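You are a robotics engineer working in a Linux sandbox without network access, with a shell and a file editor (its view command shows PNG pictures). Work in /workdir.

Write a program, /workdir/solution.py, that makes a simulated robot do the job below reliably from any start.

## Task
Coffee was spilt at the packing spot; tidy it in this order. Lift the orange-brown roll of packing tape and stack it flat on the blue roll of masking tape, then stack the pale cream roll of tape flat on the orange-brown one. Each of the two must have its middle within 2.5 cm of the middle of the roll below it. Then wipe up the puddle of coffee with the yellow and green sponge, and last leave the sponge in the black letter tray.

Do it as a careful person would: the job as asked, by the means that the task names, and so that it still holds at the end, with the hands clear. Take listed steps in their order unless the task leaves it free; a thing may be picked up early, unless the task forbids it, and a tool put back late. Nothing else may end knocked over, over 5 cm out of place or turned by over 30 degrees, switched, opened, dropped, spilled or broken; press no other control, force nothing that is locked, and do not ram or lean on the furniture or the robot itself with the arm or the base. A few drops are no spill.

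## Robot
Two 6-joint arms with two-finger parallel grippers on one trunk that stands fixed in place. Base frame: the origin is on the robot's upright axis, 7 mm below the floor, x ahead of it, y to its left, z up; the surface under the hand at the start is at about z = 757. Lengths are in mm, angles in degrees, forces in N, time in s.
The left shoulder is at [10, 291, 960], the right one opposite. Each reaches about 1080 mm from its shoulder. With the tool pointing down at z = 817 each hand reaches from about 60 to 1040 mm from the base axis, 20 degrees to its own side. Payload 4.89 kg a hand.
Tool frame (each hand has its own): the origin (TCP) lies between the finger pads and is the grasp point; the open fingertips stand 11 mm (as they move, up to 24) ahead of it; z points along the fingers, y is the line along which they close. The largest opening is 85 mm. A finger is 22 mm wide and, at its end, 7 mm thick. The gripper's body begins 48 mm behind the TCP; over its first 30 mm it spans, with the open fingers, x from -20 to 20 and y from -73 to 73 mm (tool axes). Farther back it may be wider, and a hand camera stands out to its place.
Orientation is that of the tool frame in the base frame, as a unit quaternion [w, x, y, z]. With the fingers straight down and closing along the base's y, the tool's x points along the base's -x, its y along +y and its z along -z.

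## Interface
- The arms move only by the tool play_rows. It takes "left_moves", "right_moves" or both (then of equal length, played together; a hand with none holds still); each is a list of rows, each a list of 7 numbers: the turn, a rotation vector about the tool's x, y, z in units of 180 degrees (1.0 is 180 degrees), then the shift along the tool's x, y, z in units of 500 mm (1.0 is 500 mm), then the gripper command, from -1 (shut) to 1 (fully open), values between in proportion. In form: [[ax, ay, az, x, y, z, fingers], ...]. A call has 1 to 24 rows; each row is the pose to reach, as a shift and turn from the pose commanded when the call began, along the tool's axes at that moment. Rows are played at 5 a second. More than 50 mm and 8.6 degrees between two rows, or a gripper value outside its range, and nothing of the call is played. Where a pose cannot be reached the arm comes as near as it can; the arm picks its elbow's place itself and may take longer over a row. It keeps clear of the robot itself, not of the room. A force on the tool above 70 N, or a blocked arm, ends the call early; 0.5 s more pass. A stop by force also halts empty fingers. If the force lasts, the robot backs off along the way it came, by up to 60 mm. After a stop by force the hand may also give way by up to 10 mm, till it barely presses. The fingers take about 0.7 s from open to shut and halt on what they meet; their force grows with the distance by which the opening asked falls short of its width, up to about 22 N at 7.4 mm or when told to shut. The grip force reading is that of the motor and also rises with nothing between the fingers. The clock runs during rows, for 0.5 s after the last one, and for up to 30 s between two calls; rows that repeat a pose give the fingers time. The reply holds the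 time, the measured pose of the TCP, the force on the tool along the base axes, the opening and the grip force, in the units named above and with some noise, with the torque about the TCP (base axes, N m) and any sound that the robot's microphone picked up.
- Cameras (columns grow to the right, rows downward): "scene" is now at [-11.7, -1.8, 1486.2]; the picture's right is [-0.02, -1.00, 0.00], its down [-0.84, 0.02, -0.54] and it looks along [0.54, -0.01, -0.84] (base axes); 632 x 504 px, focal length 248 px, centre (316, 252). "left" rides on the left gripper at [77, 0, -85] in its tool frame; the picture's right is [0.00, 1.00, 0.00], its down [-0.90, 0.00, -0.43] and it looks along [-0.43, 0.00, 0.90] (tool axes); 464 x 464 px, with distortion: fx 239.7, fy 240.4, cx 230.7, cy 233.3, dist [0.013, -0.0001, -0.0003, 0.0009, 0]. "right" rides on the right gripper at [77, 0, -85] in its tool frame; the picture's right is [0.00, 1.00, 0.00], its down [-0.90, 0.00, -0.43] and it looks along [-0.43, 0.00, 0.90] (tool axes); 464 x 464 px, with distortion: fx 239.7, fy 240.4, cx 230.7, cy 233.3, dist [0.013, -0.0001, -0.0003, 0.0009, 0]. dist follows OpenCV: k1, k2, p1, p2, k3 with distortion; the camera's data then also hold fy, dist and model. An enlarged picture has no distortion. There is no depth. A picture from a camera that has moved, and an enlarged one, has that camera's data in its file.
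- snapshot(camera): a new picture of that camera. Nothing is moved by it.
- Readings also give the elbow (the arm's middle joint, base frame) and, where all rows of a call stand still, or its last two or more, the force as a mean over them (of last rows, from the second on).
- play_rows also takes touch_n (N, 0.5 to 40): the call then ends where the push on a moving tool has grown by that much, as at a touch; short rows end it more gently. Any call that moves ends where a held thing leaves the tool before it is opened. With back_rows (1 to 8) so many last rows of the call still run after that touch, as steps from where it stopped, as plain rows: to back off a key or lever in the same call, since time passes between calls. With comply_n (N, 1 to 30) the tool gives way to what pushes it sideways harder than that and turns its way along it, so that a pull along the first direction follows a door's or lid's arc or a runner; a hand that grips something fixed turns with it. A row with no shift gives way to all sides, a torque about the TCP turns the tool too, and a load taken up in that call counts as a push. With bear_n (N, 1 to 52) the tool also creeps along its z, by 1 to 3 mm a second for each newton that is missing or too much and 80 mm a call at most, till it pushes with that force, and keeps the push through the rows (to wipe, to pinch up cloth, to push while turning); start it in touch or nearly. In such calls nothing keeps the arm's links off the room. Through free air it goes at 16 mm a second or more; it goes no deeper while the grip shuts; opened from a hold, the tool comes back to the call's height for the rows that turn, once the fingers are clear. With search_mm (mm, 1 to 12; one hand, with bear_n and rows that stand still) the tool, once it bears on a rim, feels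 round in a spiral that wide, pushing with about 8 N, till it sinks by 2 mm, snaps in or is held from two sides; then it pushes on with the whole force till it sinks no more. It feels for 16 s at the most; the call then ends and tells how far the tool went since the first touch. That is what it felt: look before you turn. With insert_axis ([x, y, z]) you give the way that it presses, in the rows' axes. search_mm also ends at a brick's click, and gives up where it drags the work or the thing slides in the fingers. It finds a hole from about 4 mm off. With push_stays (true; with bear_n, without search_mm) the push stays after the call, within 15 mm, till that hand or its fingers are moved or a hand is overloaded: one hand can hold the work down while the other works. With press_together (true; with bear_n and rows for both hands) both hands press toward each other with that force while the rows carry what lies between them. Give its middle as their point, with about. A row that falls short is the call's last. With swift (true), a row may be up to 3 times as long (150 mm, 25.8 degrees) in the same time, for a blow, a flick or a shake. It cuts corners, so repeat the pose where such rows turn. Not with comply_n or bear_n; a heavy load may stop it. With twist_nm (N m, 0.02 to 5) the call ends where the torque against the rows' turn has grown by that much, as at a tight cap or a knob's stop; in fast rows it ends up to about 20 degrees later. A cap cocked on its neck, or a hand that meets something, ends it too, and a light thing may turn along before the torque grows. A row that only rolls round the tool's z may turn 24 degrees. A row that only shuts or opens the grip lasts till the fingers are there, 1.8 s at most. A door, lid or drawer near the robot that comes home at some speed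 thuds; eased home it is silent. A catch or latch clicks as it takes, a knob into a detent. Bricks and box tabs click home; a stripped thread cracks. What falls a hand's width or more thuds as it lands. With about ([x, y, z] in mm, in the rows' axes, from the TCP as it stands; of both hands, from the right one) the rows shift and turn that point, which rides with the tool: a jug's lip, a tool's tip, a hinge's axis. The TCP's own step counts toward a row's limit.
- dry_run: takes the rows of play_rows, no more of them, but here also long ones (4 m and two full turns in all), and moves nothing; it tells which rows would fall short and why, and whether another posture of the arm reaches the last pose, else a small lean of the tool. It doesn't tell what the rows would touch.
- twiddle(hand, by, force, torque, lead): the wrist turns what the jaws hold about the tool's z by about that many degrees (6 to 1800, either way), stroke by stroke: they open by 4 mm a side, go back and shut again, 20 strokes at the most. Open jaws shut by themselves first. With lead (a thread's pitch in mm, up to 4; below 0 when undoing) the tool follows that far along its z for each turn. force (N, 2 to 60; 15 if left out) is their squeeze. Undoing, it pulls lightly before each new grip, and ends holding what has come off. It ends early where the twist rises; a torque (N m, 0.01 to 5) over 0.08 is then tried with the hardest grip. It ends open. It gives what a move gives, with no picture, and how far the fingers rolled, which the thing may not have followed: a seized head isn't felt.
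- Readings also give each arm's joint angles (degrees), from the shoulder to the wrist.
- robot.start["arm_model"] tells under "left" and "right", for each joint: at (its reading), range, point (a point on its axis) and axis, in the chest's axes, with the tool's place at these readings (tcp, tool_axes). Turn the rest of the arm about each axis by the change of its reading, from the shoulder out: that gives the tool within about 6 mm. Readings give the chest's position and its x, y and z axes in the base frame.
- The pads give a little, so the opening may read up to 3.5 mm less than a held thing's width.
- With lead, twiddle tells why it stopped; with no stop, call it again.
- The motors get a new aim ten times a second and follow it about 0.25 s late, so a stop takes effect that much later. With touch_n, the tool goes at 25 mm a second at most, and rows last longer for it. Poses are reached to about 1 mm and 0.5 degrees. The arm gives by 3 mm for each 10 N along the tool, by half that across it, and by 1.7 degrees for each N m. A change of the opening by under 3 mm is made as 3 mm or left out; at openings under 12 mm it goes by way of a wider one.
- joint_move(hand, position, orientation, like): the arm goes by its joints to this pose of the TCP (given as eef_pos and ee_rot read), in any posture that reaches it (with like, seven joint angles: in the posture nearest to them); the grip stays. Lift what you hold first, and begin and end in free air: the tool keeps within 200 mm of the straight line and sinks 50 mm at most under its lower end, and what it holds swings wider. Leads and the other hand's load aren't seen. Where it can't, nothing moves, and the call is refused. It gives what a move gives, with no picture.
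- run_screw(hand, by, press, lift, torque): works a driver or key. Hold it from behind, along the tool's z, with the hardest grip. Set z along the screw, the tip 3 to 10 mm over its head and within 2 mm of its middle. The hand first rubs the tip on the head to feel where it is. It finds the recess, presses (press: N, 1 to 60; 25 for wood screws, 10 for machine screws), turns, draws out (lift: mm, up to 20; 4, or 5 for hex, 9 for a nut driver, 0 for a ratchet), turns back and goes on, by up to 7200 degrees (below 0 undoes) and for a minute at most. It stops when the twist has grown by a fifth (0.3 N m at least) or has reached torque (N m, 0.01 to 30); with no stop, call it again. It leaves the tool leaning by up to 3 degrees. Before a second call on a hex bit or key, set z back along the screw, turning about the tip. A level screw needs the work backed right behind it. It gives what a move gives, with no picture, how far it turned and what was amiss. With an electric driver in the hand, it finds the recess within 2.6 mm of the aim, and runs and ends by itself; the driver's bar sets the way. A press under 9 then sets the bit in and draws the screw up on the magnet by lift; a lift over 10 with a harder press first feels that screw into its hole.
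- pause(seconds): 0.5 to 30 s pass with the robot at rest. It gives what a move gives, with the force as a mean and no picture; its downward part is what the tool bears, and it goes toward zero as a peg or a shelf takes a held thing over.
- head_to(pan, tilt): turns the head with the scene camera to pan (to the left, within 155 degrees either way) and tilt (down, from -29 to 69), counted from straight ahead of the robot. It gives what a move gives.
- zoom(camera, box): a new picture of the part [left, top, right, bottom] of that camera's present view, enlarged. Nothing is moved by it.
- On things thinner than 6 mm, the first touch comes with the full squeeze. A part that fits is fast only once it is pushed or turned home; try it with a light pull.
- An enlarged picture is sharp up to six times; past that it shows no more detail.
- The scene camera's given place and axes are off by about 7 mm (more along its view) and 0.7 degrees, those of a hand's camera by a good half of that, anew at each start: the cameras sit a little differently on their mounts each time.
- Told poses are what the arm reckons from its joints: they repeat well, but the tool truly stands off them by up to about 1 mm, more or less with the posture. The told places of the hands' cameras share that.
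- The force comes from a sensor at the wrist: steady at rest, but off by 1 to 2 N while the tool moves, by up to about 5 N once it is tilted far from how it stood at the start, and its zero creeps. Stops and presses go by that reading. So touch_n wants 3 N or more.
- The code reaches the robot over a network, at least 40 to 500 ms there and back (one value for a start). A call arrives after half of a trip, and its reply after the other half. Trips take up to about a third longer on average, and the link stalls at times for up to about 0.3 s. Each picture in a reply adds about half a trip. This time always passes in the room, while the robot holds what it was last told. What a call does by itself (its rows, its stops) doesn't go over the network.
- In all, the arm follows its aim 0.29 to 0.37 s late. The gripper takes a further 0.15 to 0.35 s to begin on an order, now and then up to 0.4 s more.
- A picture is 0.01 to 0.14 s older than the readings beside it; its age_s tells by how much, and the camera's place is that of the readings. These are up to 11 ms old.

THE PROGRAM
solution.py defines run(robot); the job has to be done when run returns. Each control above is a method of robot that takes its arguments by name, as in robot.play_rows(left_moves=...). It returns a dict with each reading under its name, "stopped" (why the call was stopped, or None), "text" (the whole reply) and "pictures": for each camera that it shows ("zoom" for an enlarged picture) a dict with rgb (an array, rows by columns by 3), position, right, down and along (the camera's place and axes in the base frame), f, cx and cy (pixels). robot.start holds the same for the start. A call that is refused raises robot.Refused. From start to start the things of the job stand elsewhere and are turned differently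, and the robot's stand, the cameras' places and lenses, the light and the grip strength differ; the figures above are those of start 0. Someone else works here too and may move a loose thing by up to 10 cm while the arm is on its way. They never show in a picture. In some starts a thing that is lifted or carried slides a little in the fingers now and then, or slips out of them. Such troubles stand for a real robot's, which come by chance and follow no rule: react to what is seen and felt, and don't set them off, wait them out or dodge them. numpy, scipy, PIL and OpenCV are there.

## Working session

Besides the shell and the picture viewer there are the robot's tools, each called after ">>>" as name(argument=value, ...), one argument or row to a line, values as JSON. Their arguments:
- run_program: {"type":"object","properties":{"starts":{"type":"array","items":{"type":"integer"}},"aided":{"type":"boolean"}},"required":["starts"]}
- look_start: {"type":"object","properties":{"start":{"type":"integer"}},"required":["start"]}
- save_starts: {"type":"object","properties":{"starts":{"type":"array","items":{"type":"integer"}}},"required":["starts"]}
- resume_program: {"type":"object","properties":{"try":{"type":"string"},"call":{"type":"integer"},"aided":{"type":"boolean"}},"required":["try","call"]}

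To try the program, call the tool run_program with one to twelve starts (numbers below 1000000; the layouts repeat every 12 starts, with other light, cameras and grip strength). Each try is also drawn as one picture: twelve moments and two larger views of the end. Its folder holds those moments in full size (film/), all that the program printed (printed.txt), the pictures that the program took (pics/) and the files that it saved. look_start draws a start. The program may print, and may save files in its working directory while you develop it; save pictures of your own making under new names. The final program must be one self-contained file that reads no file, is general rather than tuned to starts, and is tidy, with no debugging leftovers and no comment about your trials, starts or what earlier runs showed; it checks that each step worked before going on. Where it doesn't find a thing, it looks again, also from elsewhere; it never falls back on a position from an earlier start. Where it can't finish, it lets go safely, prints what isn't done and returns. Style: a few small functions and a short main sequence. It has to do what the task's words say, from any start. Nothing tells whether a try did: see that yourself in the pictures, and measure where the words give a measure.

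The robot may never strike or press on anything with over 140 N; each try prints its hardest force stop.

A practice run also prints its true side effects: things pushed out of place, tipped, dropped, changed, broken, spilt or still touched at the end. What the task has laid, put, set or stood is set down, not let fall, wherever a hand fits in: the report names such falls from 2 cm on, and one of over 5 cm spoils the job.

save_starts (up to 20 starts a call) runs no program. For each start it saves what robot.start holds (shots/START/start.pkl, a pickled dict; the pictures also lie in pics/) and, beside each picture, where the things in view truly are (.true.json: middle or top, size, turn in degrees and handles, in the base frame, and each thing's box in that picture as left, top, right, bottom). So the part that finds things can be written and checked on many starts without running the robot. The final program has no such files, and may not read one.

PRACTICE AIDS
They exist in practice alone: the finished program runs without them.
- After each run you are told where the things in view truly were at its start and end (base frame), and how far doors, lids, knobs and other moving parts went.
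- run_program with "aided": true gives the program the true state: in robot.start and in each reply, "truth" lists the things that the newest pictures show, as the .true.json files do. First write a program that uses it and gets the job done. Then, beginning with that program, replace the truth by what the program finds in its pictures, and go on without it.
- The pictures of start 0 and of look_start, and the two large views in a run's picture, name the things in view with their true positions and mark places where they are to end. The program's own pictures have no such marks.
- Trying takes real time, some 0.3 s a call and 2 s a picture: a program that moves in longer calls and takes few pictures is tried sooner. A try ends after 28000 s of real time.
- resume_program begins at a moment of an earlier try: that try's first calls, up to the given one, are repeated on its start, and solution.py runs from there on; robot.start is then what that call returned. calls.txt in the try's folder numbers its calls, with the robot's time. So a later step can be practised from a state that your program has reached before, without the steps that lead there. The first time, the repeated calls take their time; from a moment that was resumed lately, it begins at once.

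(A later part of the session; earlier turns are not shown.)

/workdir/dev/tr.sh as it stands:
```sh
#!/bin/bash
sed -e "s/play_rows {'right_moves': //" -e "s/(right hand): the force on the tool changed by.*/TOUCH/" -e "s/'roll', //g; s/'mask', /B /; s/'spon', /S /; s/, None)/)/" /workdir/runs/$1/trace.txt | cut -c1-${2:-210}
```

View /workdir/pics/m.png

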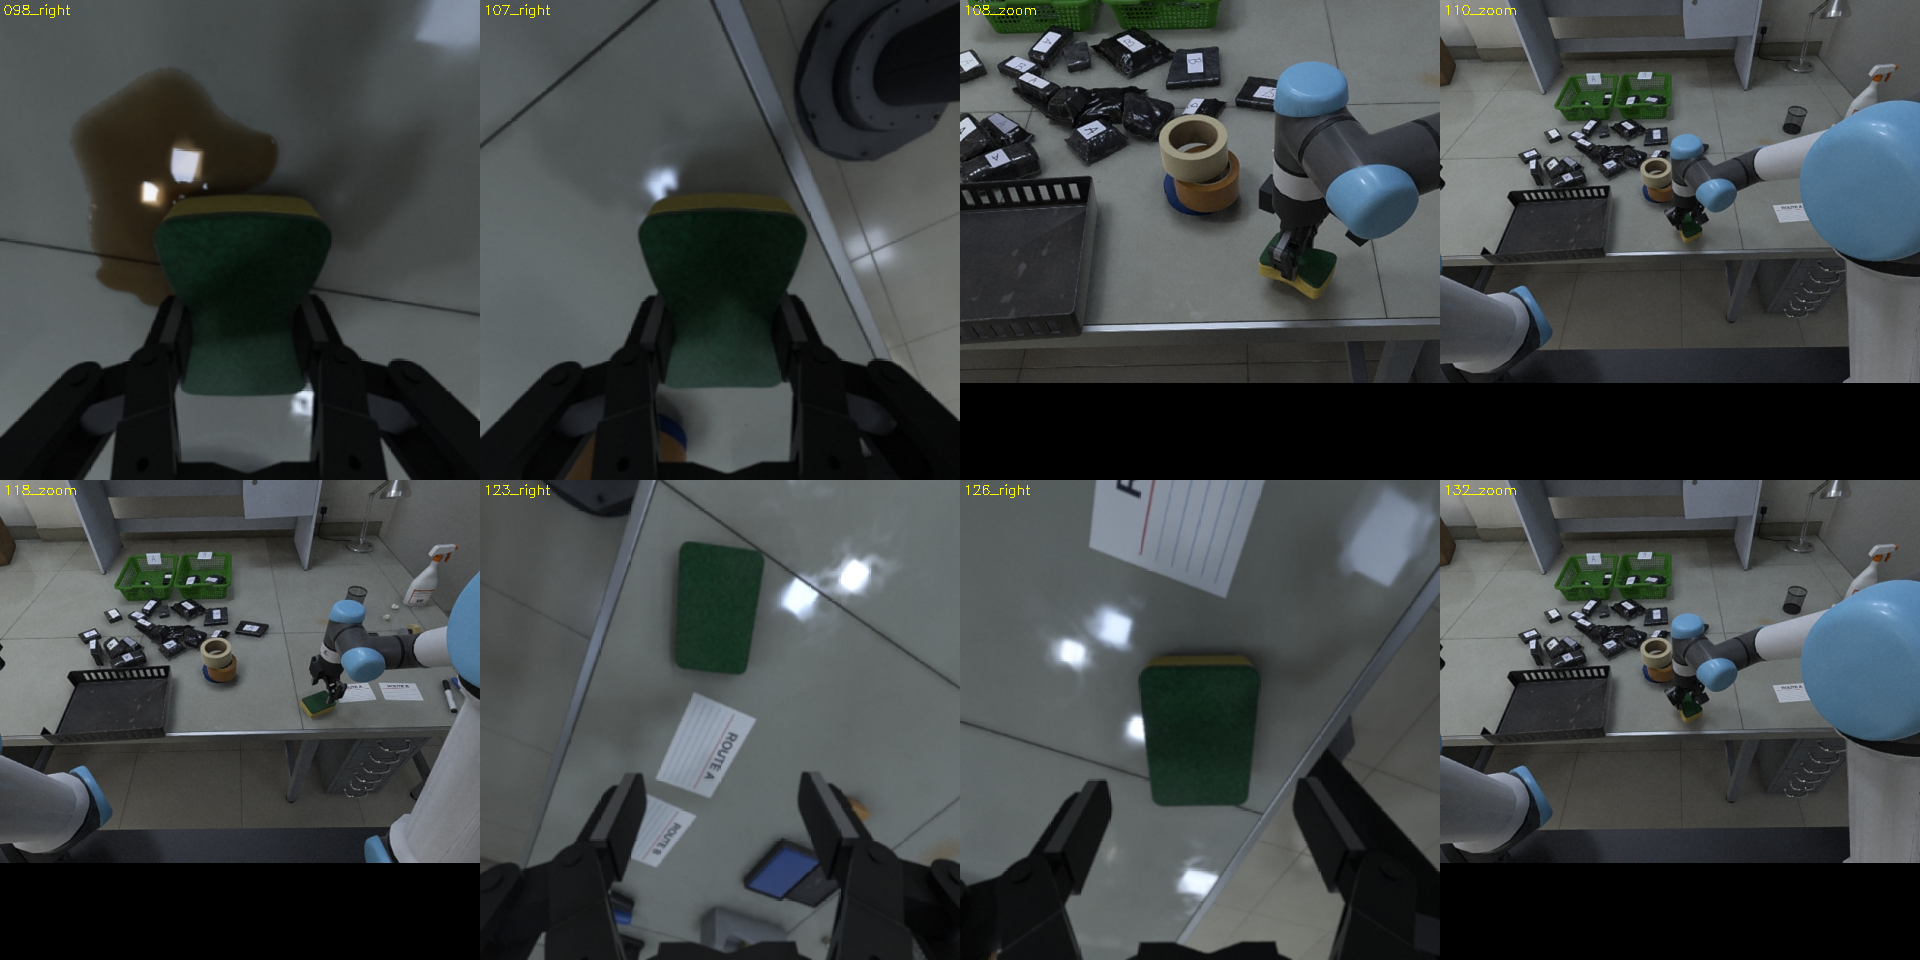

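```bash
cd /workdir && cat dev/sol.py && cat dev/wrap.py
```

```text
"""Stack two rolls of tape on a third, wipe up the coffee and leave the sponge in the tray.

Lengths are in mm, angles in degrees, places in the base frame. The right hand does the work.
The pose of a thing is [x, y, z of the middle of its top, tilt about x, tilt about y, yaw].
"""
from collections import namedtuple

import cv2
import numpy as np
from scipy.spatial.transform import Rotation

Thing = namedtuple("Thing", "name colour half height")  # half: radius, or half length and width
BLUE = Thing("blue roll", "blue", 55.5, 25)
ORANGE = Thing("orange-brown roll", "orange", 52, 48)
CREAM = Thing("cream roll", "cream", 52, 48)
SPONGE = Thing("sponge", "green", (45, 30), 32)
TRAY = Thing("letter tray", "black", (150, 180), 32)
BORE = 37.6                          # inner radius of the rolls
WALL = 44.5                          # from a roll's axis to the middle of its wall
TIP = 24                             # shut fingertips ahead of the TCP
SAFE = 175                           # TCP height over the table that clears the whole stack
WORK_AREA = np.array([700.0, 0.0, 757.0])
SHOULDER, REACH = np.array([60.0, -420.0]), 885
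PARK = {"left": (420, 560, 1080), "right": (450, -540, 1050)}
UP = np.array([0.0, 0.0, 1.0])
CIRCLE = np.array([[np.cos(a), np.sin(a), 0] for a in np.radians(np.arange(0, 360, 10))])


class Trouble(Exception):
    """A step did not work and has to be begun again."""


# ---------------------------------------------------------------- geometry

def turned(yaw):
    return Rotation.from_euler("z", yaw, degrees=True)


def down(yaw):
    """Tool pointing down. At yaw 0 its camera is toward the robot and its y to the left."""
    return turned(yaw) * Rotation.from_euler("y", 180, degrees=True)


def wrist_angles(rot):
    """Yaw and two leans of the tool. Blending these never turns the wrist through its stop."""
    return (rot * down(0).inv()).as_euler("zyx", degrees=True)


def tilt_of(pose):
    return Rotation.from_rotvec(pose[..., 3:] * [1, 1, 0], degrees=True)


def bearing(vector):
    return np.degrees(np.arctan2(vector[1], vector[0]))


def apart(a, b):
    return np.hypot(a[0] - b[0], a[1] - b[1])


def at_height(place, z):
    return np.array([place[0], place[1], z], float)


def grid(centre, reach, step):
    steps = np.arange(-reach, reach + step, step)
    return np.dstack([*np.meshgrid(steps, steps), np.zeros((len(steps),) * 2)]) + centre[:3]


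# ---------------------------------------------------------------- seeing

def ramp(value, none, full):
    return np.clip((value - none) / (full - none), 0, 1)


def colour_maps(rgb):
    """How well each pixel fits each colour, judged against the grey of the table."""
    rgb = cv2.GaussianBlur(rgb.astype(np.float32), (0, 0), 0.8) + 4
    light = rgb.mean(2)
    grey = (light > 0.6 * np.percentile(light, 75)) & (np.ptp(rgb, axis=2) < 0.25 * light)
    rgb /= np.median(rgb[grey], axis=0)
    light, red, warm = rgb.mean(2), rgb[..., 0] - rgb[..., 1], rgb[..., 1] - rgb[..., 2]
    maps = {
        "orange": ramp(red, 0.10, 0.17),
        "cream": ramp(warm, 0.06, 0.12) * ramp(red, 0.16, 0.11) * ramp(light, 0.7, 0.95),
        "blue": ramp(-warm, 0.12, 0.25),
        "green": ramp(-red / light, 0.12, 0.3) * ramp(warm, 0.0, 0.03),
        "coffee": ramp((red + warm) / light, 0.15, 0.35),
        "black": ramp(light, 0.75, 0.5),
    }
    return {**maps, "anything": np.maximum.reduce(list(maps.values())), "shade": np.log(rgb)}


class View:
    """A picture whose colours are looked up by places in the room."""

    def __init__(self, picture, correction=0):
        self.camera, self.maps = picture, colour_maps(picture["rgb"])
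        self.eye = np.array(picture["position"]) + correction

    def pixels(self, points):
        cam = self.camera
        x, y, z = ((points - self.eye) @ cam[axis] for axis in ("right", "down", "along"))
        x, y = x / np.maximum(z, 1), y / np.maximum(z, 1)
        bulge = 1 + cam.get("dist", [0])[0] * (x * x + y * y)
        return np.float32([cam["cx"] + cam["f"] * x * bulge,
                           cam["cy"] + cam.get("fy", cam["f"]) * y * bulge])

    def sample(self, colour, points):
        return cv2.remap(self.maps[colour], *self.pixels(points), cv2.INTER_LINEAR)


def ring_score(view, roll, poses, gap):
    """For each pose, how well the picture shows the roll's top: its colour and both its edges."""
    spokes = CIRCLE @ tilt_of(poses).inv().as_matrix()

    def on(colour, radius):
        return view.sample(colour, poses[:, None, :3] + radius * spokes)

    inner = np.maximum((on("shade", BORE + gap) - on("shade", BORE - gap)).max(2), 0)
    outer = np.abs(on("shade", roll.half + gap) - on("shade", roll.half - gap)).max(2)
    edges = inner / (inner + 0.3) + outer / (outer + 0.3)
    ring = on(roll.colour, WALL + 2) * (1 - on(roll.colour, BORE - 6))
    return (ring * (0.3 + 0.6 * edges)).mean(1)


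def box_score(view, box, poses, gap):
    """For each pose, how well the box's colour fills its outline and ends there."""
    square = CIRCLE / np.abs(CIRCLE).max(1, keepdims=True)
    axes, half = turned(poses[:, 5]).inv().as_matrix(), np.array([*box.half, 0])
    gap = gap * half[0] / 25

    def on(size):
        return view.sample(box.colour, poses[:, None, :3] + (square * size) @ axes)

    return (on(half - gap) * (1 - on(half + gap))).mean(1) * on(half / 2).mean(1)


def refine(score, pose, spread):
    """Climb to the best pose nearby (cross-entropy method); rows of spread span the search."""
    rng = np.random.default_rng(0)
    for _ in range(8):
        poses = pose + rng.normal(size=(400, len(spread))) @ spread
        best = poses[np.argsort(-score(poses))[:30]]
        pose, spread = best.mean(0), (best - pose) / np.sqrt(len(best))
    return pose


def find(view, thing, near, reach, level=False, least=0.45):
    """The thing's pose within reach of a place, or None. With level, it lies flat at that height."""
    is_roll = np.isscalar(thing.half)

    def score(poses, gap=3.0):
        return (ring_score if is_roll else box_score)(view, thing, poses, gap)

    places = grid(near, reach, 20 if thing is TRAY else 4)
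    probe = CIRCLE[::3] * (WALL if is_roll else 15)
    places = places[np.mean([view.sample(thing.colour, places + p) for p in probe], axis=0) > 0.3]
    if not len(places):
        return None
    yaws = [0] if is_roll else range(0, 180, 10)
    tries = [np.c_[places, np.tile([0, 0, yaw], (len(places), 1))] for yaw in yaws]
    pose = np.vstack(tries)[np.argmax([score(poses) for poses in tries])]
    ray = (pose[:3] - view.eye) / np.linalg.norm(pose[:3] - view.eye)
    flat = np.vstack([np.diag([5, 5, 0, 0, 0, 5]), [*ray * (0 if level else 10), 0, 0, 0]])
    pose = refine(score, pose, flat)
    if is_roll and not level:
        flat = np.vstack([flat, np.diag([0, 0, 0, 8, 8, 0])])
        pose = max(pose, refine(score, pose, flat), key=lambda p: score(p[None])[0])
    pose = refine(lambda poses: score(poses, 1.3), pose, flat / 3)
    quality = score(pose[None], 2.0)[0]
    DEBUG(thing, pose, quality)
    return pose if quality > least else None


# ---------------------------------------------------------------- the robot

class Arm:
    """Moves one arm to poses in the base frame and keeps its last readings."""

    def __init__(self, robot, side):
        self.robot, self.side, self.opening = robot, side, 85
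        self.note(robot.start)

    def note(self, reply):
        self.pos = np.array(reply[f"{self.side}_eef_pos"], float)
        self.rot = Rotation.from_quat(np.roll(reply[f"{self.side}_ee_rot"], -1))
        self.width = reply[f"{self.side}_width"]

    def play(self, poses, **options):
        """Go through the poses. Returns whether a touch that was asked for ended the move."""
        for first in range(0, len(poses), 23):
            back = self.rot.inv()
            rows = [np.r_[(back * rot).as_rotvec() / np.pi, back.apply(pos - self.pos) / 500,
                          self.opening / 42.5 - 1].tolist() for pos, rot in poses[max(first - 1, 0):first + 23]]
            reply = self.robot.play_rows(**{f"{self.side}_moves": rows}, **options)
            self.note(reply)
            if reply["stopped"] and "as much as was asked" in reply["stopped"]:
                return True
            if reply["stopped"]:
                raise Trouble(reply["stopped"])
        return False

    def move(self, *places, rot=None, step=40, **options):
        """Go straight from place to place, turning to rot on the first leg."""
        pos, angles, poses = self.pos, wrist_angles(self.rot), []
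        for place in places:
            way, turn = place - pos, wrist_angles(self.rot if rot is None else rot) - angles
            count = int(max(np.linalg.norm(way) / step, np.abs(turn).sum() / 7.5)) + 1
            poses += [(pos + way * part, Rotation.from_euler("zyx", angles + turn * part, degrees=True) * down(0))
                      for part in [*np.arange(1, count + 1) / count, 1]]
            pos, angles = pos + way, angles + turn
        return self.play(poses, **options)

    def travel(self, place, rot, over, step=40):
        """Go up, across at no less than the height over, and down."""
        if self.pos[2] < over - 5:
            self.move(at_height(self.pos, over), step=step)
        self.move(at_height(place, max(place[2], over)), place, rot=rot, step=step)

    def feel(self, place):
        """Creep toward a place. Returns whether something was touched on the way."""
        return self.move(place, step=3, touch_n=4.5)

    def grip(self, opening):
        self.opening = opening
        self.play([(self.pos, self.rot)] * 2)


class Cell:
    """The robot at its table, and what it has learnt about both."""

    def __init__(self, robot):
        self.robot, self.arm = robot, Arm(robot, "right")
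        self.table = WORK_AREA[2]
        self.hand_error, self.scene_error = np.zeros(3), np.zeros(3)
        self.stack = None                # top of the blue roll
        self.spill = None                # places where coffee was seen
        self.taken_at = None             # where the thing in the hand was picked up
        Arm(robot, "left").move(PARK["left"], rot=down(0))
        robot.head_to(pan=0, tilt=48)
        self.whole_scene = View(robot.snapshot(camera="scene")["pictures"]["scene"])

    def go(self, place, rot):
        self.arm.travel(place, rot, self.table + SAFE)

    def scene_view(self, place, reach):
        """The head camera's picture, enlarged to the surroundings of a place."""
        whole = self.whole_scene
        size = np.array(whole.camera["rgb"].shape[1::-1])
        half = size / size[0] * whole.camera["f"] * reach / np.linalg.norm(place[:3] - whole.eye)
        half = np.minimum(half, size / 2)
        middle = np.clip(whole.pixels(place[:3]), half, size - half)
        reply = self.robot.zoom(camera="scene", box=[int(v) for v in (*(middle - half), *(middle + half))])
        return View(reply["pictures"]["zoom"], -self.scene_error)

    def hand_view(self):
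        picture = self.robot.snapshot(camera="right")["pictures"]["right"]
        return View(picture, -self.arm.rot.apply(self.hand_error))

    def view_from_above(self, place, yaw=-60):
        """The hand camera's picture from right over a place."""
        self.go(at_height(place, max(place[2] + 100, self.table + SAFE)) - down(yaw).apply([70, 0, 0]), down(yaw))
        return self.hand_view()

    def overviews(self):
        """Pictures of the work area, from ever other places."""
        yield self.scene_view(WORK_AREA, 880)
        self.go(PARK["right"], down(0))
        yield self.scene_view(WORK_AREA, 880)
        for y in (-450, -200, 50):
            self.go((680, y, self.table + 330), down(0))
            yield self.hand_view()

    def locate(self, thing):
        """Search for a thing and measure it from above. Returns its pose and that picture."""
        for view in self.overviews():
            pose = find(view, thing, at_height(WORK_AREA, self.table + thing.height), 600, level=True, least=0.3)
            for _ in range(3):
                if pose is None:
                    break
                guess, view = pose, self.view_from_above(pose)
                pose = find(view, thing, guess, 140)
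                if pose is not None and apart(pose, guess) < 35:
                    return pose, view
        raise Trouble(f"the {thing.name} is not to be seen")

    def pick(self, thing, pose, grasp, rot, opening, squeeze, widths):
        """Take a thing at the grasp point, if a last look shows it still at its pose."""
        arm = self.arm
        arm.opening = opening
        self.go(grasp - rot.apply([0, 0, 50]), rot)
        now = find(self.hand_view(), thing, pose, 20, least=0.35)
        if now is None or apart(now, pose) > 6:
            raise Trouble(f"the {thing.name} is no longer where it was")
        if arm.move(grasp, rot=rot, step=5, touch_n=6) or np.linalg.norm(arm.pos - grasp) > 5:
            raise Trouble(f"the fingers did not get round the {thing.name}")
        arm.grip(squeeze)
        if not widths[0] < arm.width < widths[1]:
            raise Trouble(f"the fingers missed the {thing.name}")
        self.taken_at = grasp, rot

    def release(self):
        """Open the fingers and draw them straight back."""
        self.taken_at = None
        self.arm.grip(min(85, self.arm.width + 28))
        self.arm.move(self.arm.pos - self.arm.rot.apply([0, 0, 55]), step=20)

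    def let_go(self):
        """Free the hand: what it still holds is set down where it came from."""
        arm = self.arm
        if self.taken_at and arm.width > arm.opening + 0.8:
            place, rot = self.taken_at
            try:
                arm.travel(place + 20 * UP, rot, self.table + SAFE + 15, step=30)
                arm.feel(at_height(place, self.table + TIP))
            except Trouble as trouble:
                print(f"While putting it back: {trouble}")
        self.release()


# ---------------------------------------------------------------- the steps

def calibrate(cell):
    """Find both cameras' offsets from opposite views of one roll, and the table's height by touch."""
    arm = cell.arm
    cell.hand_error, cell.scene_error = np.zeros(3), np.zeros(3)
    cell.go(PARK["right"], down(0))
    scene = cell.scene_view(WORK_AREA, 880)
    roll, view = cell.locate(ORANGE)
    opposite, again = (find(cell.view_from_above(roll, yaw), ORANGE, roll, 40) for yaw in (120, -60))
    afar = find(scene, ORANGE, roll, 70, level=True)
    if opposite is None or again is None or afar is None or apart(again, roll) > 3:
        raise Trouble("the views of the orange-brown roll do not agree")
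    seen_table = (again[2] + opposite[2]) / 2 - ORANGE.height
    places = grid(at_height(roll, seen_table), 160, 4)
    room = cv2.distanceTransform(np.uint8(view.sample("anything", places) < 0.5), cv2.DIST_L2, 3)
    behind = (places[..., 0] > roll[0] + 40) & (np.linalg.norm(places[..., :2] - roll[:2], axis=2) < 120)
    bare = places[behind][room[behind].argmax()]
    arm.opening = 0
    cell.go(bare + (TIP + 60) * UP, arm.rot)
    if not arm.feel(bare + (TIP - 25) * UP) or arm.pos[2] - TIP > seen_table + 20:
        raise Trouble("the table was not felt where it was seen")
    cell.table = arm.pos[2] - TIP
    middle = at_height((again + opposite) / 2, cell.table + ORANGE.height)
    cell.hand_error = down(-60).inv().apply(at_height(again[:3] - middle, seen_table - cell.table))
    cell.scene_error = afar[:3] - middle
    DEBUG('calib', cell.table, cell.hand_error, cell.scene_error)


def pick_roll(cell, roll):
    """Take a roll by its wall, on a side where the outer finger has room."""
    pose, view = cell.locate(roll)
    finger = np.array([[x, -y, 15] for x in (-18, 0, 18) for y in (62, 70, 78, 86)])

    def cost(yaw):
        places = pose[:3] + (tilt_of(pose) * down(yaw)).apply(finger)
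        return view.sample("anything", places[None]).mean() + abs(yaw + 60) / 500 - places[:, 2].mean() / 100

    rot = down(min(range(-120, 121, 15), key=cost))
    if np.hypot(*pose[3:5]) > 7:
        rot = tilt_of(pose) * rot
    cell.pick(roll, pose, pose[:3] + rot.apply([0, -WALL, 14]), rot, 46, 0, (9, 24))


def stack_roll(cell, roll, lower):
    """Set a roll down on the middle of the lower one, and check that it lies there."""
    arm, rot = cell.arm, down(-90)
    target, _ = cell.locate(lower)
    pick_roll(cell, roll)
    height = max(target[2], cell.table + 48) + roll.height + 10
    arm.travel(at_height(target, height) - rot.apply([65, 0, 0]), rot, max(height, arm.pos[2] + 20), step=30)
    view = cell.hand_view()
    target = find(view, lower, target, 110, level=True, least=0.3)
    held = find(view, roll, arm.pos + arm.rot.apply([0, WALL, -14]), 16, least=0.35)
    held = arm.pos + arm.rot.apply([0, WALL, -14])
    if target is None or held is None:
        raise Trouble(f"the {roll.name} and the {lower.name} are not both in view")
    place = target[:3] + roll.height * UP + arm.pos - held[:3]
    arm.move(at_height(place, height), rot=rot, step=25)
    find(cell.hand_view(), lower, target, 110, level=True, least=0.3)
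    if not arm.feel(place - 12 * UP):
        raise Trouble(f"the {lower.name} was not felt")
    DEBUG('place', place, arm.pos)
    cell.hand_view(); cell.scene_view(target, 220)
    cell.release()
    now = find(cell.view_from_above(target + [0, 0, 48, 0, 0, 0], -90), roll, target[:3] + roll.height * UP, 60)
    if now is None or apart(now, target) > 12 or abs(now[2] - target[2] - roll.height) > 8:
        raise Trouble(f"the {roll.name} does not lie well on the {lower.name}")
    cell.stack = now


def pick_sponge(cell):
    """Take the sponge across its width, with the camera turned away from the stack."""
    pose, _ = cell.locate(SPONGE)
    pose[2] = cell.table + SPONGE.height

    def cost(yaw):
        camera = pose[:3] + down(yaw).apply([77, 0, 0])
        return abs(yaw - 40) + 10 * max(0, 140 - apart(camera, cell.stack))

    yaw = min((y for y in pose[5] + np.array([-360, -180, 0, 180]) if -140 < y < 160), key=cost)
    cell.pick(SPONGE, pose, pose[:3] - 2 * UP, down(yaw), 85, 44, (44.5, 66))


def find_coffee(cell):
    """The places near the stack where the head camera shows coffee."""
    foot = at_height(cell.stack, cell.table)
    view = cell.scene_view(foot, 400)
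    top = find(view, CREAM, cell.stack, 40, level=True)
    if top is None:
        raise Trouble("the stack is not to be seen")
    view.eye += cell.stack[:3] - top[:3]
    outline = np.vstack([foot + 61 * CIRCLE, cell.stack[:3] + 61 * CIRCLE])
    cv2.fillConvexPoly(view.maps["coffee"], cv2.convexHull(np.int32(view.pixels(outline).T)), 0)
    places = grid(foot, 340, 2)
    wet = np.uint8(view.sample("coffee", places) > 0.5)
    if cell.spill is None:
        depth = cv2.distanceTransform(wet, cv2.DIST_L2, 3)
        _, labels = cv2.connectedComponents(wet)
        cell.spill = places[labels == labels.flat[depth.argmax()]]
    centre, radius = cv2.minEnclosingCircle(np.float32(cell.spill[:, :2]))
    coffee = places[(wet > 0) & (np.linalg.norm(places[..., :2] - centre, axis=2) < radius + 25)]
    DEBUG('coffee', len(coffee) * 4, centre, radius, 'gap', np.linalg.norm(cell.spill - foot, axis=1).min() - 56)
    return coffee


def wipe(cell, coffee):
    """Rub over the coffee in overlapping lanes that lead away from the stack, and back again."""
    arm, foot = cell.arm, at_height(cell.stack, cell.table)
    outward = bearing(cell.spill.mean(0) - foot)
    rot = down((outward + 360) % 360 - 180)
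    along, across, _ = turned(-outward).apply(coffee - foot).T
    middle, span = (across.max() + across.min()) / 2, max(np.ptp(across) - 20, 10)
    corners = []
    for lane, side in enumerate(middle + span * np.linspace(-0.5, 0.5, int(span / 28) + 2)):
        beside = max(abs(side) - SPONGE.half[1], 0)
        nearest = SPONGE.half[0] + np.sqrt(max(59 ** 2 - beside ** 2, 0))
        ends = max(along.min() + 25, nearest), max(along.max() - 10, nearest + 30)
        corners += [(end, side, 0) for end in ends[::(-1) ** lane]]
    path = foot + turned(outward).apply(corners + corners[-2::-1])
    arm.travel(path[0] + 45 * UP, rot, cell.table + 70, step=30)
    if not arm.feel(path[0] + 20 * UP):
        raise Trouble("the sponge did not reach the table")
    cell.hand_view()
    arm.move(*(at_height(place, arm.pos[2]) for place in path[1:]), rot=rot, step=14, bear_n=6)
    arm.travel(foot + [-190, -150, 70], down(60), cell.table + 70, step=30)
    cell.hand_view()


def wipe_coffee(cell):
    cell.go(PARK["right"], down(0))
    coffee = find_coffee(cell)
    pick_sponge(cell)
    for _ in range(3):
        if len(coffee) < 5:
            return
        wipe(cell, coffee)
        coffee = find_coffee(cell)
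    raise Trouble("coffee is left")


def stow_sponge(cell):
    arm = cell.arm
    if not cell.taken_at:
        pick_sponge(cell)
    arm.travel(at_height(cell.stack, cell.table + 70) - [190, 100, 0], down(30), cell.table + 70, step=30)
    tray = find(cell.scene_view(WORK_AREA, 880), TRAY, at_height(WORK_AREA, cell.table + TRAY.height), 600, level=True, least=0.3)
    if tray is None:
        raise Trouble("the tray is not to be seen")
    spots = tray[:3] + turned(tray[5]).apply([[x, y, 0] for x in range(-30, 31, 10) for y in range(-90, 91, 10)])
    spot = min(spots, key=lambda s: apart(s, tray) + 10 * max(0, apart(s, SHOULDER) - REACH))
    arm.move(at_height(cell.stack, cell.table + 120) - [190, 0, 0], at_height(spot, cell.table + 120), rot=down(0), step=30)
    cell.hand_view()
    if not arm.feel(at_height(spot, cell.table + 22)) or arm.pos[2] > cell.table + 55:
        raise Trouble("the tray's floor was not felt")
    cell.release()
    cell.go(PARK["right"], down(0))
    view = cell.scene_view(WORK_AREA, 880)
    find(view, SPONGE, at_height(spot, cell.table + 38), 100, level=True)
    find(view, TRAY, tray, 100, level=True)


def run(robot):
    cell = Cell(robot)
    steps = [("measure the table", calibrate),
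             ("stack the orange-brown roll", lambda cell: stack_roll(cell, ORANGE, BLUE)),
             ("stack the cream roll", lambda cell: stack_roll(cell, CREAM, ORANGE)),
             ("wipe up the coffee", wipe_coffee),
             ("leave the sponge in the tray", stow_sponge)]
    setbacks = 0
    while steps and setbacks < 6:
        try:
            steps[0][1](cell)
            print(f"Done: {steps.pop(0)[0]}")
        except (Trouble, robot.Refused) as trouble:
            print(f"Setback: {trouble}")
            setbacks += 1
            cell.let_go()
    for name, _ in steps:
        print(f"Not done: {name}")


# ======== development logging ========
import pickle as _pk, time as _time
_LOG = {'truth': None, 'pics': [], 'n': 0}
np.set_printoptions(precision=1, suppress=True, linewidth=200)
_NAMES = {'blue': 'masking tape', 'orange': 'roll of packing tape', 'cream': 'roll of packing tape', 'green': 'sponge', 'yellow': 'sponge', 'sponge': 'sponge', 'black': 'docket tray'}
_OUT = open('trace.txt', 'w', buffering=1)
_print = print
def print(*a):
    _print(*a); _print('#', *a, file=_OUT)
def DEBUG(*a):
    if isinstance(a[0], Thing):
        th, pose, q = a; err = ''
        c = [np.array(t['centre']) + [0, 0, 0 if th.colour == 'black' else th.height / 2] for t in (_LOG['truth'] or []) if t['name'] == _NAMES[th.colour]]
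        if c: err = pose[:3] - min(c, key=lambda v: np.linalg.norm(v - pose[:3]))
        _print(f'   find {th.colour} {pose} q={q:.2f} err {err}', file=_OUT)
    else:
        _print('   dbg', *a, file=_OUT)
class _Spy:
    def __init__(s, r): s.r, s.start, s.Refused = r, r.start, r.Refused
    def __getattr__(s, name):
        def call(**kw):
            r = getattr(s.r, name)(**kw); _LOG['n'] += 1
            if r.get('pictures'):
                _LOG['truth'] = r.get('truth')
                _LOG['pics'].append((_LOG['n'], {k: {a: b for a, b in p.items() if a != 'rgb'} for k, p in r['pictures'].items()}, r.get('truth'), _LOG.get('tcp')))
                _print(_LOG['n'], name, kw.get('camera'), 'pic', len(_LOG['pics']) - 1, [(t['name'][:4], *map(int, t['centre']), t.get('tilt')) for t in r.get('truth') or [] if t['name'][:4] in ('roll', 'mask', 'spon')], file=_OUT)
            elif 'right_eef_pos' in r:
                _LOG['tcp'] = (r['right_eef_pos'], r['right_ee_rot'], r['right_width'])
                _print(_LOG['n'], name, {k: (len(v) if isinstance(v, list) else v) for k, v in kw.items()}, r['time_s'], r['right_eef_pos'], 'w', r['right_width'], 'g', r['right_grip_force'], 'F', r['right_wrist_force'], r['text'].split('head pan')[1].split('\n')[1:], file=_OUT)
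            return r
        return call
_run = run
def run(robot):
    try:
        _run(_Spy(robot))
    finally:
        _pk.dump(_LOG['pics'], open('log.pkl', 'wb')); _print('cpu', round(_time.process_time()))
```

```bash
cd /workdir && ls runs dev && dev/tr.sh 007_start15 200 | sed -n 1,140p
```

```text
dev:
colours.py
data.py
held.py
lib0.py
mont.py
sol.py
t1.py
t2.py
tr.sh
vis.py
wrap.py

runs:
002_start0
003_start0
005_start0
005_start1
005_start10
006_start10
006_start11
006_start12
006_start13
006_start2
006_start3
006_start4
006_start5
006_start6
006_start7
006_start8
006_start9
007_start11
007_start12
007_start14
007_start15
007_start16
007_start17
007_start18
007_start19
007_start20
007_start21
007_start7
007_start8
1 play_rows {'left_moves': 10} 2.8 [551.3, -249.4, 978.5] w 85.3 g 0.0 F [0.2, 0.4, 0.3] []
2 head_to {'pan': 0, 'tilt': 48} 4.3 [551.2, -249.6, 978.5] w 85.3 g 0.0 F [0.2, 0.7, 0.3] []
3 snapshot scene pic 0 [(495, -90, 772, 0), (B 703, 77, 760, 0), (519, 55, 772, 0), (S 538, -258, 764)]
4 11} 8.1 [450.1, -540.1, 1050.1] w 85.3 g 0.0 F [-0.2, 0.4, 0.7] []
5 zoom scene pic 1 [(495, -90, 772, 0), (B 703, 77, 760, 0), (519, 55, 772, 0), (S 538, -258, 764)]
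6 zoom scene pic 2 [(495, -90, 772, 0), (B 703, 77, 760, 0), (519, 55, 772, 0), (S 538, -258, 764)]
   find orange [496.7 -85.1 805.    0.    0.    2. ] q=0.88 err [1.7 4.9 9. ]
7 14} 13.1 [531.3, -145.3, 931.9] w 85.3 g 0.2 F [-0.5, 0.4, 0.4] []
8 snapshot right pic 3 [(495, -90, 772, 0), (B 703, 77, 760, 0), (519, 55, 772, 0), (S 538, -258, 764)]
   find orange [496.  -91.5 799.2  -1.3  -1.7  -6.1] q=1.07 err [ 1.  -1.5  3.2]
9 23} 19.3 [467.6, -40.4, 931.2] w 85.3 g 0.1 F [-0.4, 0.8, -0.2] []
10 6} 21.5 [461.0, -30.3, 932.5] w 85.3 g 0.1 F [0.0, 0.1, 0.2] []
11 snapshot right pic 4 [(495, -90, 772, 0), (B 703, 77, 760, 0), (519, 55, 772, 0), (S 538, -258, 764)]
   find orange [493.5 -87.5 800.7  -5.7  -0.8  -0.7] q=1.08 err [-1.5  2.5  4.7]
12 23} 27.7 [525.8, -142.1, 932.2] w 85.3 g 0.1 F [0.1, 0.7, 0.0] []
13 6} 29.9 [530.7, -152.6, 932.3] w 85.3 g 0.1 F [-0.2, 0.6, 0.3] []
14 snapshot right pic 5 [(495, -90, 772, 0), (B 703, 77, 760, 0), (519, 55, 772, 0), (S 538, -258, 764)]
   find orange [496.1 -91.8 799.4   3.4   0.2  -0. ] q=1.04 err [ 1.1 -1.8  3.4]
   find orange [501.1 -85.8 799.2   0.    0.    1.9] q=0.91 err [6.1 4.2 3.2]
15 7} 32.9 [603.7, -143.0, 835.6] w 0.0 g 23.4 F [-0.1, 0.5, 0.2] []
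16 23, 'touch_n': 4.5} 38.6 [603.6, -142.8, 771.6] w 0.0 g 23.4 F [0.6, 0.7, 0.7] ["stopped in row 23 TOUCH
   dbg calib 747.6 [-2.6  0.1 -4.5] [6.3 3.9 3.6]
# Done: measure the table
17 zoom scene pic 6 [(495, -90, 772, 0), (B 703, 77, 760, 0), (519, 55, 772, 0), (S 538, -258, 764)]
   find blue [698.6  78.  772.6   0.    0.   -1.4] q=0.93 err [-4.4  1.   0.1]
18 5} 41.3 [603.5, -143.1, 922.6] w 0.0 g 23.7 F [0.2, 0.5, -0.3] []
19 9} 44.1 [733.2, 16.9, 922.9] w 0.0 g 23.5 F [-0.2, 0.5, 0.1] []
20 snapshot right pic 7 [(495, -90, 772, 0), (B 703, 77, 760, 0), (519, 55, 772, 0), (S 538, -258, 764)]
   find blue [703.9  78.4 778.4  -0.8   5.9  -5.4] q=1.09 err [0.9 1.4 5.9]
21 zoom scene pic 8 [(495, -90, 772, 0), (B 703, 77, 760, 0), (519, 55, 772, 0), (S 538, -258, 764)]
   find orange [495.  -89.7 795.6   0.    0.    5. ] q=0.88 err [-0.   0.3 -0.4]
22 10} 48.4 [530.1, -150.2, 921.2] w 0.0 g 23.7 F [0.4, 0.3, 0.0] []
23 snapshot right pic 9 [(495, -90, 772, 0), (B 703, 77, 760, 0), (519, 55, 772, 0), (S 538, -258, 764)]
   find orange [494.6 -89.1 794.8  -1.3  -0.5   1.8] q=1.03 err [-0.4  0.9 -1.2]
24 12} 52.5 [482.8, -131.9, 831.5] w 45.5 g 0.1 F [-0.1, 0.5, 0.2] []
25 snapshot right pic 10 [(495, -90, 772, 0), (B 703, 77, 760, 0), (519, 55, 772, 0), (S 538, -258, 764)]
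   find orange [495.7 -88.5 796.5  -0.2   0.8  -7.6] q=0.92 err [0.7 1.5 0.5]
26 12, 'touch_n': 6} 56.5 [482.8, -131.9, 780.8] w 45.5 g 0.1 F [0.2, 0.6, 0.4] []
27 2} 58.5 [482.8, -131.9, 780.8] w 17.1 g 29.3 F [0.3, 1.1, 0.4] []
28 4} 60.2 [483.2, -131.5, 853.4] w 17.1 g 29.7 F [-0.5, 0.8, -1.4] []
29 14} 64.0 [703.6, 14.3, 854.0] w 16.8 g 30.0 F [0.0, 0.0, -1.9] []
30 snapshot right pic 11 [(748, 14, 843, 1), (B 703, 77, 760, 0), (519, 55, 772, 0), (S 538, -258, 764)]
   find blue [704.1  78.1 778.4   0.    0.    0.4] q=0.96 err [1.1 1.1 5.9]
   find orange [750.1  13.  868.5  -4.2   4.6   4. ] q=0.50 err [ 2.1 -1.   1.5]
31 5} 66.7 [659.4, 77.6, 853.7] w 16.8 g 30.1 F [0.1, -0.3, -1.2] []
32 snapshot right pic 12 [(703, 77, 843, 1), (B 703, 77, 760, 0), (519, 55, 772, 0), (S 538, -258, 764)]
   find blue [702.5  79.9 778.4   0.    0.   -1. ] q=0.46 err [-0.5  2.9  5.9]
33 19, 'touch_n': 4.5} 71.9 [659.9, 77.4, 807.0] w 16.8 g 29.9 F [0.5, 0.1, 0.3] ["stopped in row 18 TOUCH
   dbg place [659.6  78.  812.5] [659.9  77.4 807. ]
34 snapshot right pic 13 [(704, 77, 797, 0), (B 703, 77, 760, 0), (519, 55, 772, 0), (S 538, -258, 764)]
35 zoom scene pic 14 [(704, 77, 797, 0), (B 703, 77, 760, 0), (519, 55, 772, 0), (S 538, -258, 764)]
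36 2} 75.0 [659.9, 77.3, 807.1] w 45.2 g 0.0 F [0.4, 0.1, -0.1] []
37 4} 76.7 [659.6, 77.4, 862.2] w 45.2 g 0.1 F [0.4, 0.8, -0.5] []
38 3} 78.3 [659.5, 78.4, 922.3] w 45.2 g 0.0 F [0.4, 0.2, 0.4] []
39 6} 80.5 [703.3, 7.6, 926.4] w 45.2 g 0.0 F [0.5, 0.6, -0.2] []
40 snapshot right pic 15 [(704, 77, 797, 0), (B 703, 77, 760, 0), (519, 55, 772, 0), (S 538, -258, 764)]
   find orange [704.   78.1 821.1  -0.1  -0.6  -5.7] q=1.05 err [0.  1.1 0.1]
# Done: stack the orange-brown roll
41 zoom scene pic 16 [(704, 77, 797, 0), (B 703, 77, 760, 0), (519, 55, 772, 0), (S 538, -258, 764)]
   find orange [724.8  82.7 795.6   0.    0.    1.4] q=0.89 err [ 20.8   5.7 -25.4]
42 8} 84.4 [760.6, 22.2, 923.0] w 45.2 g 0.0 F [-0.3, 0.5, -0.3] []
43 snapshot right pic 17 [(704, 77, 797, 0), (B 703, 77, 760, 0), (519, 55, 772, 0), (S 538, -258, 764)]
   find orange [703.2  77.9 821.4   0.2  -2.7   2. ] q=1.00 err [-0.8  0.9  0.4]
44 zoom scene pic 18 [(704, 77, 797, 0), (B 703, 77, 760, 0), (519, 55, 772, 0), (S 538, -258, 764)]
   find cream [516.8  54.8 795.6   0.    0.   -2.3] q=0.99 err [-2.2 -0.2 -0.4]
45 9} 88.5 [551.8, -6.5, 922.1] w 45.2 g 0.1 F [0.6, 0.6, 0.1] []
46 snapshot right pic 19 [(704, 77, 797, 0), (B 703, 77, 760, 0), (519, 55, 772, 0), (S 538, -258, 764)]
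   find cream [517.7  56.1 798.3  -1.2  -7.   -6.7] q=0.89 err [-1.3  1.1  2.3]
47 8} 91.7 [482.1, 25.6, 830.7] w 45.2 g 0.0 F [0.4, 0.6, 0.0] []
48 snapshot right pic 20 [(704, 77, 797, 0), (B 703, 77, 760, 0), (519, 55, 772, 0), (S 538, -258, 764)]
   find cream [519.6  55.9 797.6   0.3   0.5   0.7] q=0.91 err [0.6 0.9 1.6]
49 11, 'touch_n': 6} 95.5 [487.9, 24.4, 781.1] w 45.2 g 0.0 F [-0.2, 0.2, -0.3] []
50 2} 97.6 [488.0, 24.4, 781.3] w 16.8 g 29.2 F [-0.7, 0.0, -0.4] []
51 5} 99.6 [488.6, 25.0, 879.5] w 16.8 g 30.1 F [-0.2, 0.5, -1.6] []
52 11} 102.8 [702.7, 13.8, 878.8] w 16.8 g 29.8 F [-0.1, 0.0, -1.3] []
53 snapshot right pic 21 [(704, 77, 797, 0), (B 703, 77, 760, 0), (746, 15, 867, 6), (S 538, -258, 764)]
   find orange [704.2  77.8 821.4   0.    0.   -0.5] q=0.86 err [0.2 0.8 0.4]
   find cream [770.4  -4.5 869.9  -1.9  -3.9   2.5] q=0.39 err [ 24.4 -19.5 -21.1]
54 5} 105.4 [660.6, 77.6, 879.2] w 16.5 g 29.6 F [-0.1, 0.6, -1.0] []
55 snapshot right pic 22 [(704, 77, 797, 0), (B 703, 77, 760, 0), (704, 77, 869, 5), (S 538, -258, 764)]
   find orange [704.4  78.  821.4   0.    0.   -1.4] q=0.29 err [0.4 1.  0.4]
56 13, 'touch_n': 4.5} 109.1 [659.4, 77.6, 855.2] w 16.5 g 29.3 F [0.4, 1.0, 1.1] ["stopped in row 11 TOUCH
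   dbg place [659.7  77.5 855.4] [659.4  77.6 855.2]
57 snapshot right pic 23 [(685, 59, 797, 0), (B 703, 76, 760, 0), (703, 77, 845, 0), (S 538, -258, 764)]
58 zoom scene pic 24 [(685, 59, 797, 0), (B 703, 76, 760, 0), (703, 77, 846, 0), (S 538, -258, 764)]
59 2} 112.2 [659.3, 77.7, 855.1] w 44.7 g 0.1 F [-0.4, 0.4, -0.5] []
60 4} 114.0 [659.5, 77.6, 910.1] w 44.7 g 0.0 F [0.3, 0.3, 0.3] []
61 2} 115.4 [659.4, 77.7, 922.4] w 44.7 g 0.1 F [0.2, 0.6, 0.0] []
62 6} 117.6 [704.0, 7.1, 969.4] w 44.7 g 0.1 F [-0.1, 1.1, -0.3] []
63 snapshot right pic 25 [(685, 59, 797, 0), (B 703, 76, 760, 0), (703, 77, 845, 0), (S 538, -258, 764)]
   find cream [702.2  78.1 870.6  -0.6  -3.9   0.4] q=0.89 err [-0.8  1.1  1.6]
# Done: stack the cream roll
64 19} 123.0 [453.2, -540.8, 1050.2] w 44.7 g 0.1 F [-0.2, 0.0, 0.0] []
65 zoom scene pic 26 [(685, 59, 797, 0), (B 703, 76, 760, 0), (703, 77, 845, 0), (S 538, -258, 764)]
   find cream [695.7  79.  870.6   0.    0.    0.6] q=1.12 err [-7.3  2.   1.6]
   dbg coffee 8052 (765.7340087890625, -213.25062561035156) 57.481201171875 gap 185.67747102284898
66 zoom scene pic 27 [(685, 59, 797, 0), (B 703, 76, 760, 0), (703, 77, 845, 0), (S 538, -258, 764)]
   find green [ 538.7 -256.6  779.6    0.     0.   114.1] q=0.94 err [ 0.7  1.4 -0.4]
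67 12} 128.1 [574.4, -316.9, 923.6] w 44.7 g 0.0 F [0.0, -0.2, 0.1] []
68 snapshot right pic 28 [(685, 59, 797, 0), (B 703, 76, 760, 0), (703, 77, 845, 0), (S 538, -258, 764)]
   find green [ 536.9 -256.6  792.1    0.     0.   113.3] q=1.00 err [-1.1  1.4 12.1]
69 23} 134.3 [538.3, -259.3, 922.8] w 84.7 g 0.1 F [-0.2, -0.2, 0.1] []
70 7} 136.7 [537.0, -257.2, 827.2] w 84.7 g 0.0 F [0.1, -0.2, -0.1] []
71 snapshot right pic 29 [(685, 59, 797, 0), (B 703, 76, 760, 0), (703, 77, 845, 0), (S 538, -258, 764)]
   find green [ 537.8 -262.   786.2    0.     0.   113.2] q=1.00 err [-0.2 -4.   6.2]
72 11, 'touch_n': 6} 140.4 [537.5, -256.5, 777.4] w 84.7 g 0.1 F [0.6, 0.6, 0.1] []
73 2} 143.9 [537.5, -256.6, 779.1] w 45.2 g 7.6 F [-0.3, 0.2, 4.5] []
74 3} 146.2 [537.1, -256.5, 815.9] w 44.7 g 6.1 F [-0.1, 0.1, 0.2] []
75 10} 149.2 [718.3, -190.2, 793.7] w 45.5 g 5.6 F [0.4, 0.4, 0.1] []
76 10, 'touch_n': 4.5} 151.5 [719.1, -190.7, 781.6] w 45.2 g 6.6 F [0.4, -0.2, 2.8] ["stopped in row 7 TOUCH
77 snapshot right pic 30 [(685, 59, 797, 0), (B 703, 76, 760, 0), (703, 77, 845, 0), (S 720, -192, 764)]
78 23, 'bear_n': 6} 157.7 [772.0, -216.4, 777.2] w 45.5 g 7.7 F [-0.2, 3.6, 5.9] []
79 24, 'bear_n': 6} 163.5 [782.9, -256.8, 777.5] w 45.5 g 7.5 F [2.9, 1.7, 5.8] []
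80 24, 'bear_n': 6} 169.2 [726.8, -240.9, 777.4] w 45.5 g 7.9 F [0.8, -2.7, 5.2] []
81 6, 'bear_n': 6} 171.4 [718.2, -190.7, 777.7] w 45.5 g 7.4 F [0.4, -2.7, 5.5] []
82 3} 173.0 [717.7, -189.9, 816.5] w 45.2 g 6.0 F [-0.4, 0.3, -0.3] []
83 11} 176.1 [512.1, -72.9, 817.0] w 45.2 g 6.1 F [-0.7, 0.0, 0.1] []
84 snapshot right pic 31 [(685, 59, 797, 0), (B 703, 76, 760, 0), (703, 77, 845, 0), (S 511, -74, 796)]
85 zoom scene pic 32 [(685, 59, 797, 0), (B 703, 76, 760, 0), (703, 77, 845, 0), (S 511, -74, 796)]
   find cream [695.7  79.  870.6   0.    0.    1.5] q=1.12 err [-7.3  2.   1.6]
   dbg coffee 0 (765.7340087890625, -213.25062561035156) 57.481201171875 gap 185.67747102284898
# Done: wipe up the coffee
86 8} 179.9 [512.0, -21.5, 817.1] w 45.2 g 5.8 F [-0.6, 0.3, -0.2] []
87 zoom scene pic 33 [(685, 59, 797, 0), (B 703, 76, 760, 0), (703, 77, 845, 0), (S 511, -22, 796)]
   find black [545.6 393.4 779.6   0.    0.    1.4] q=0.27 err [ 4.6 -8.6 -0.4]
# Setback: the tray is not to be seen
88 6} 182.9 [511.6, -21.8, 938.1] w 45.2 g 6.2 F [0.7, 0.3, -0.1] []
89 19} 187.7 [536.5, -256.6, 797.8] w 45.2 g 6.3 F [0.1, 0.0, 0.7] []
90 10, 'touch_n': 4.5} 190.2 [537.2, -256.7, 781.8] w 45.5 g 6.8 F [-0.3, 0.2, 3.1] ["stopped in row 8 TOUCH
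91 2} 192.1 [537.0, -256.7, 781.6] w 73.7 g 0.1 F [-0.4, 0.3, 0.5] []
92 4} 193.9 [536.7, -256.5, 836.6] w 73.7 g 0.2 F [-0.5, 0.4, -0.2] []
93 zoom scene pic 34 [(685, 59, 797, 0), (B 703, 76, 760, 0), (703, 77, 845, 0), (S 537, -257, 764)]
   find green [ 538.3 -255.4  779.6    0.     0.   113.5] q=0.78 err [ 1.3  1.6 -0.4]
94 4} 196.8 [536.3, -256.6, 922.6] w 73.7 g 0.0 F [-0.1, 0.9, -0.3] []
95 23} 202.3 [571.7, -313.8, 922.4] w 73.1 g 0.0 F [0.3, 0.4, 0.4] []
96 5} 204.3 [573.8, -315.6, 922.6] w 73.7 g 0.1 F [-0.5, 0.9, 0.2] []
97 snapshot right pic 35 [(685, 59, 797, 0), (B 703, 76, 760, 0), (703, 77, 845, 0), (S 537, -257, 764)]
   find green [ 536.6 -255.9  790.8    0.     0.   113. ] q=1.00 err [-0.4  1.1 10.8]
98 23} 210.5 [537.8, -258.1, 922.6] w 85.3 g 0.1 F [0.1, 0.0, 0.3] []
99 7} 212.8 [536.1, -255.8, 827.5] w 85.3 g 0.1 F [-0.3, 0.3, 0.4] []
```

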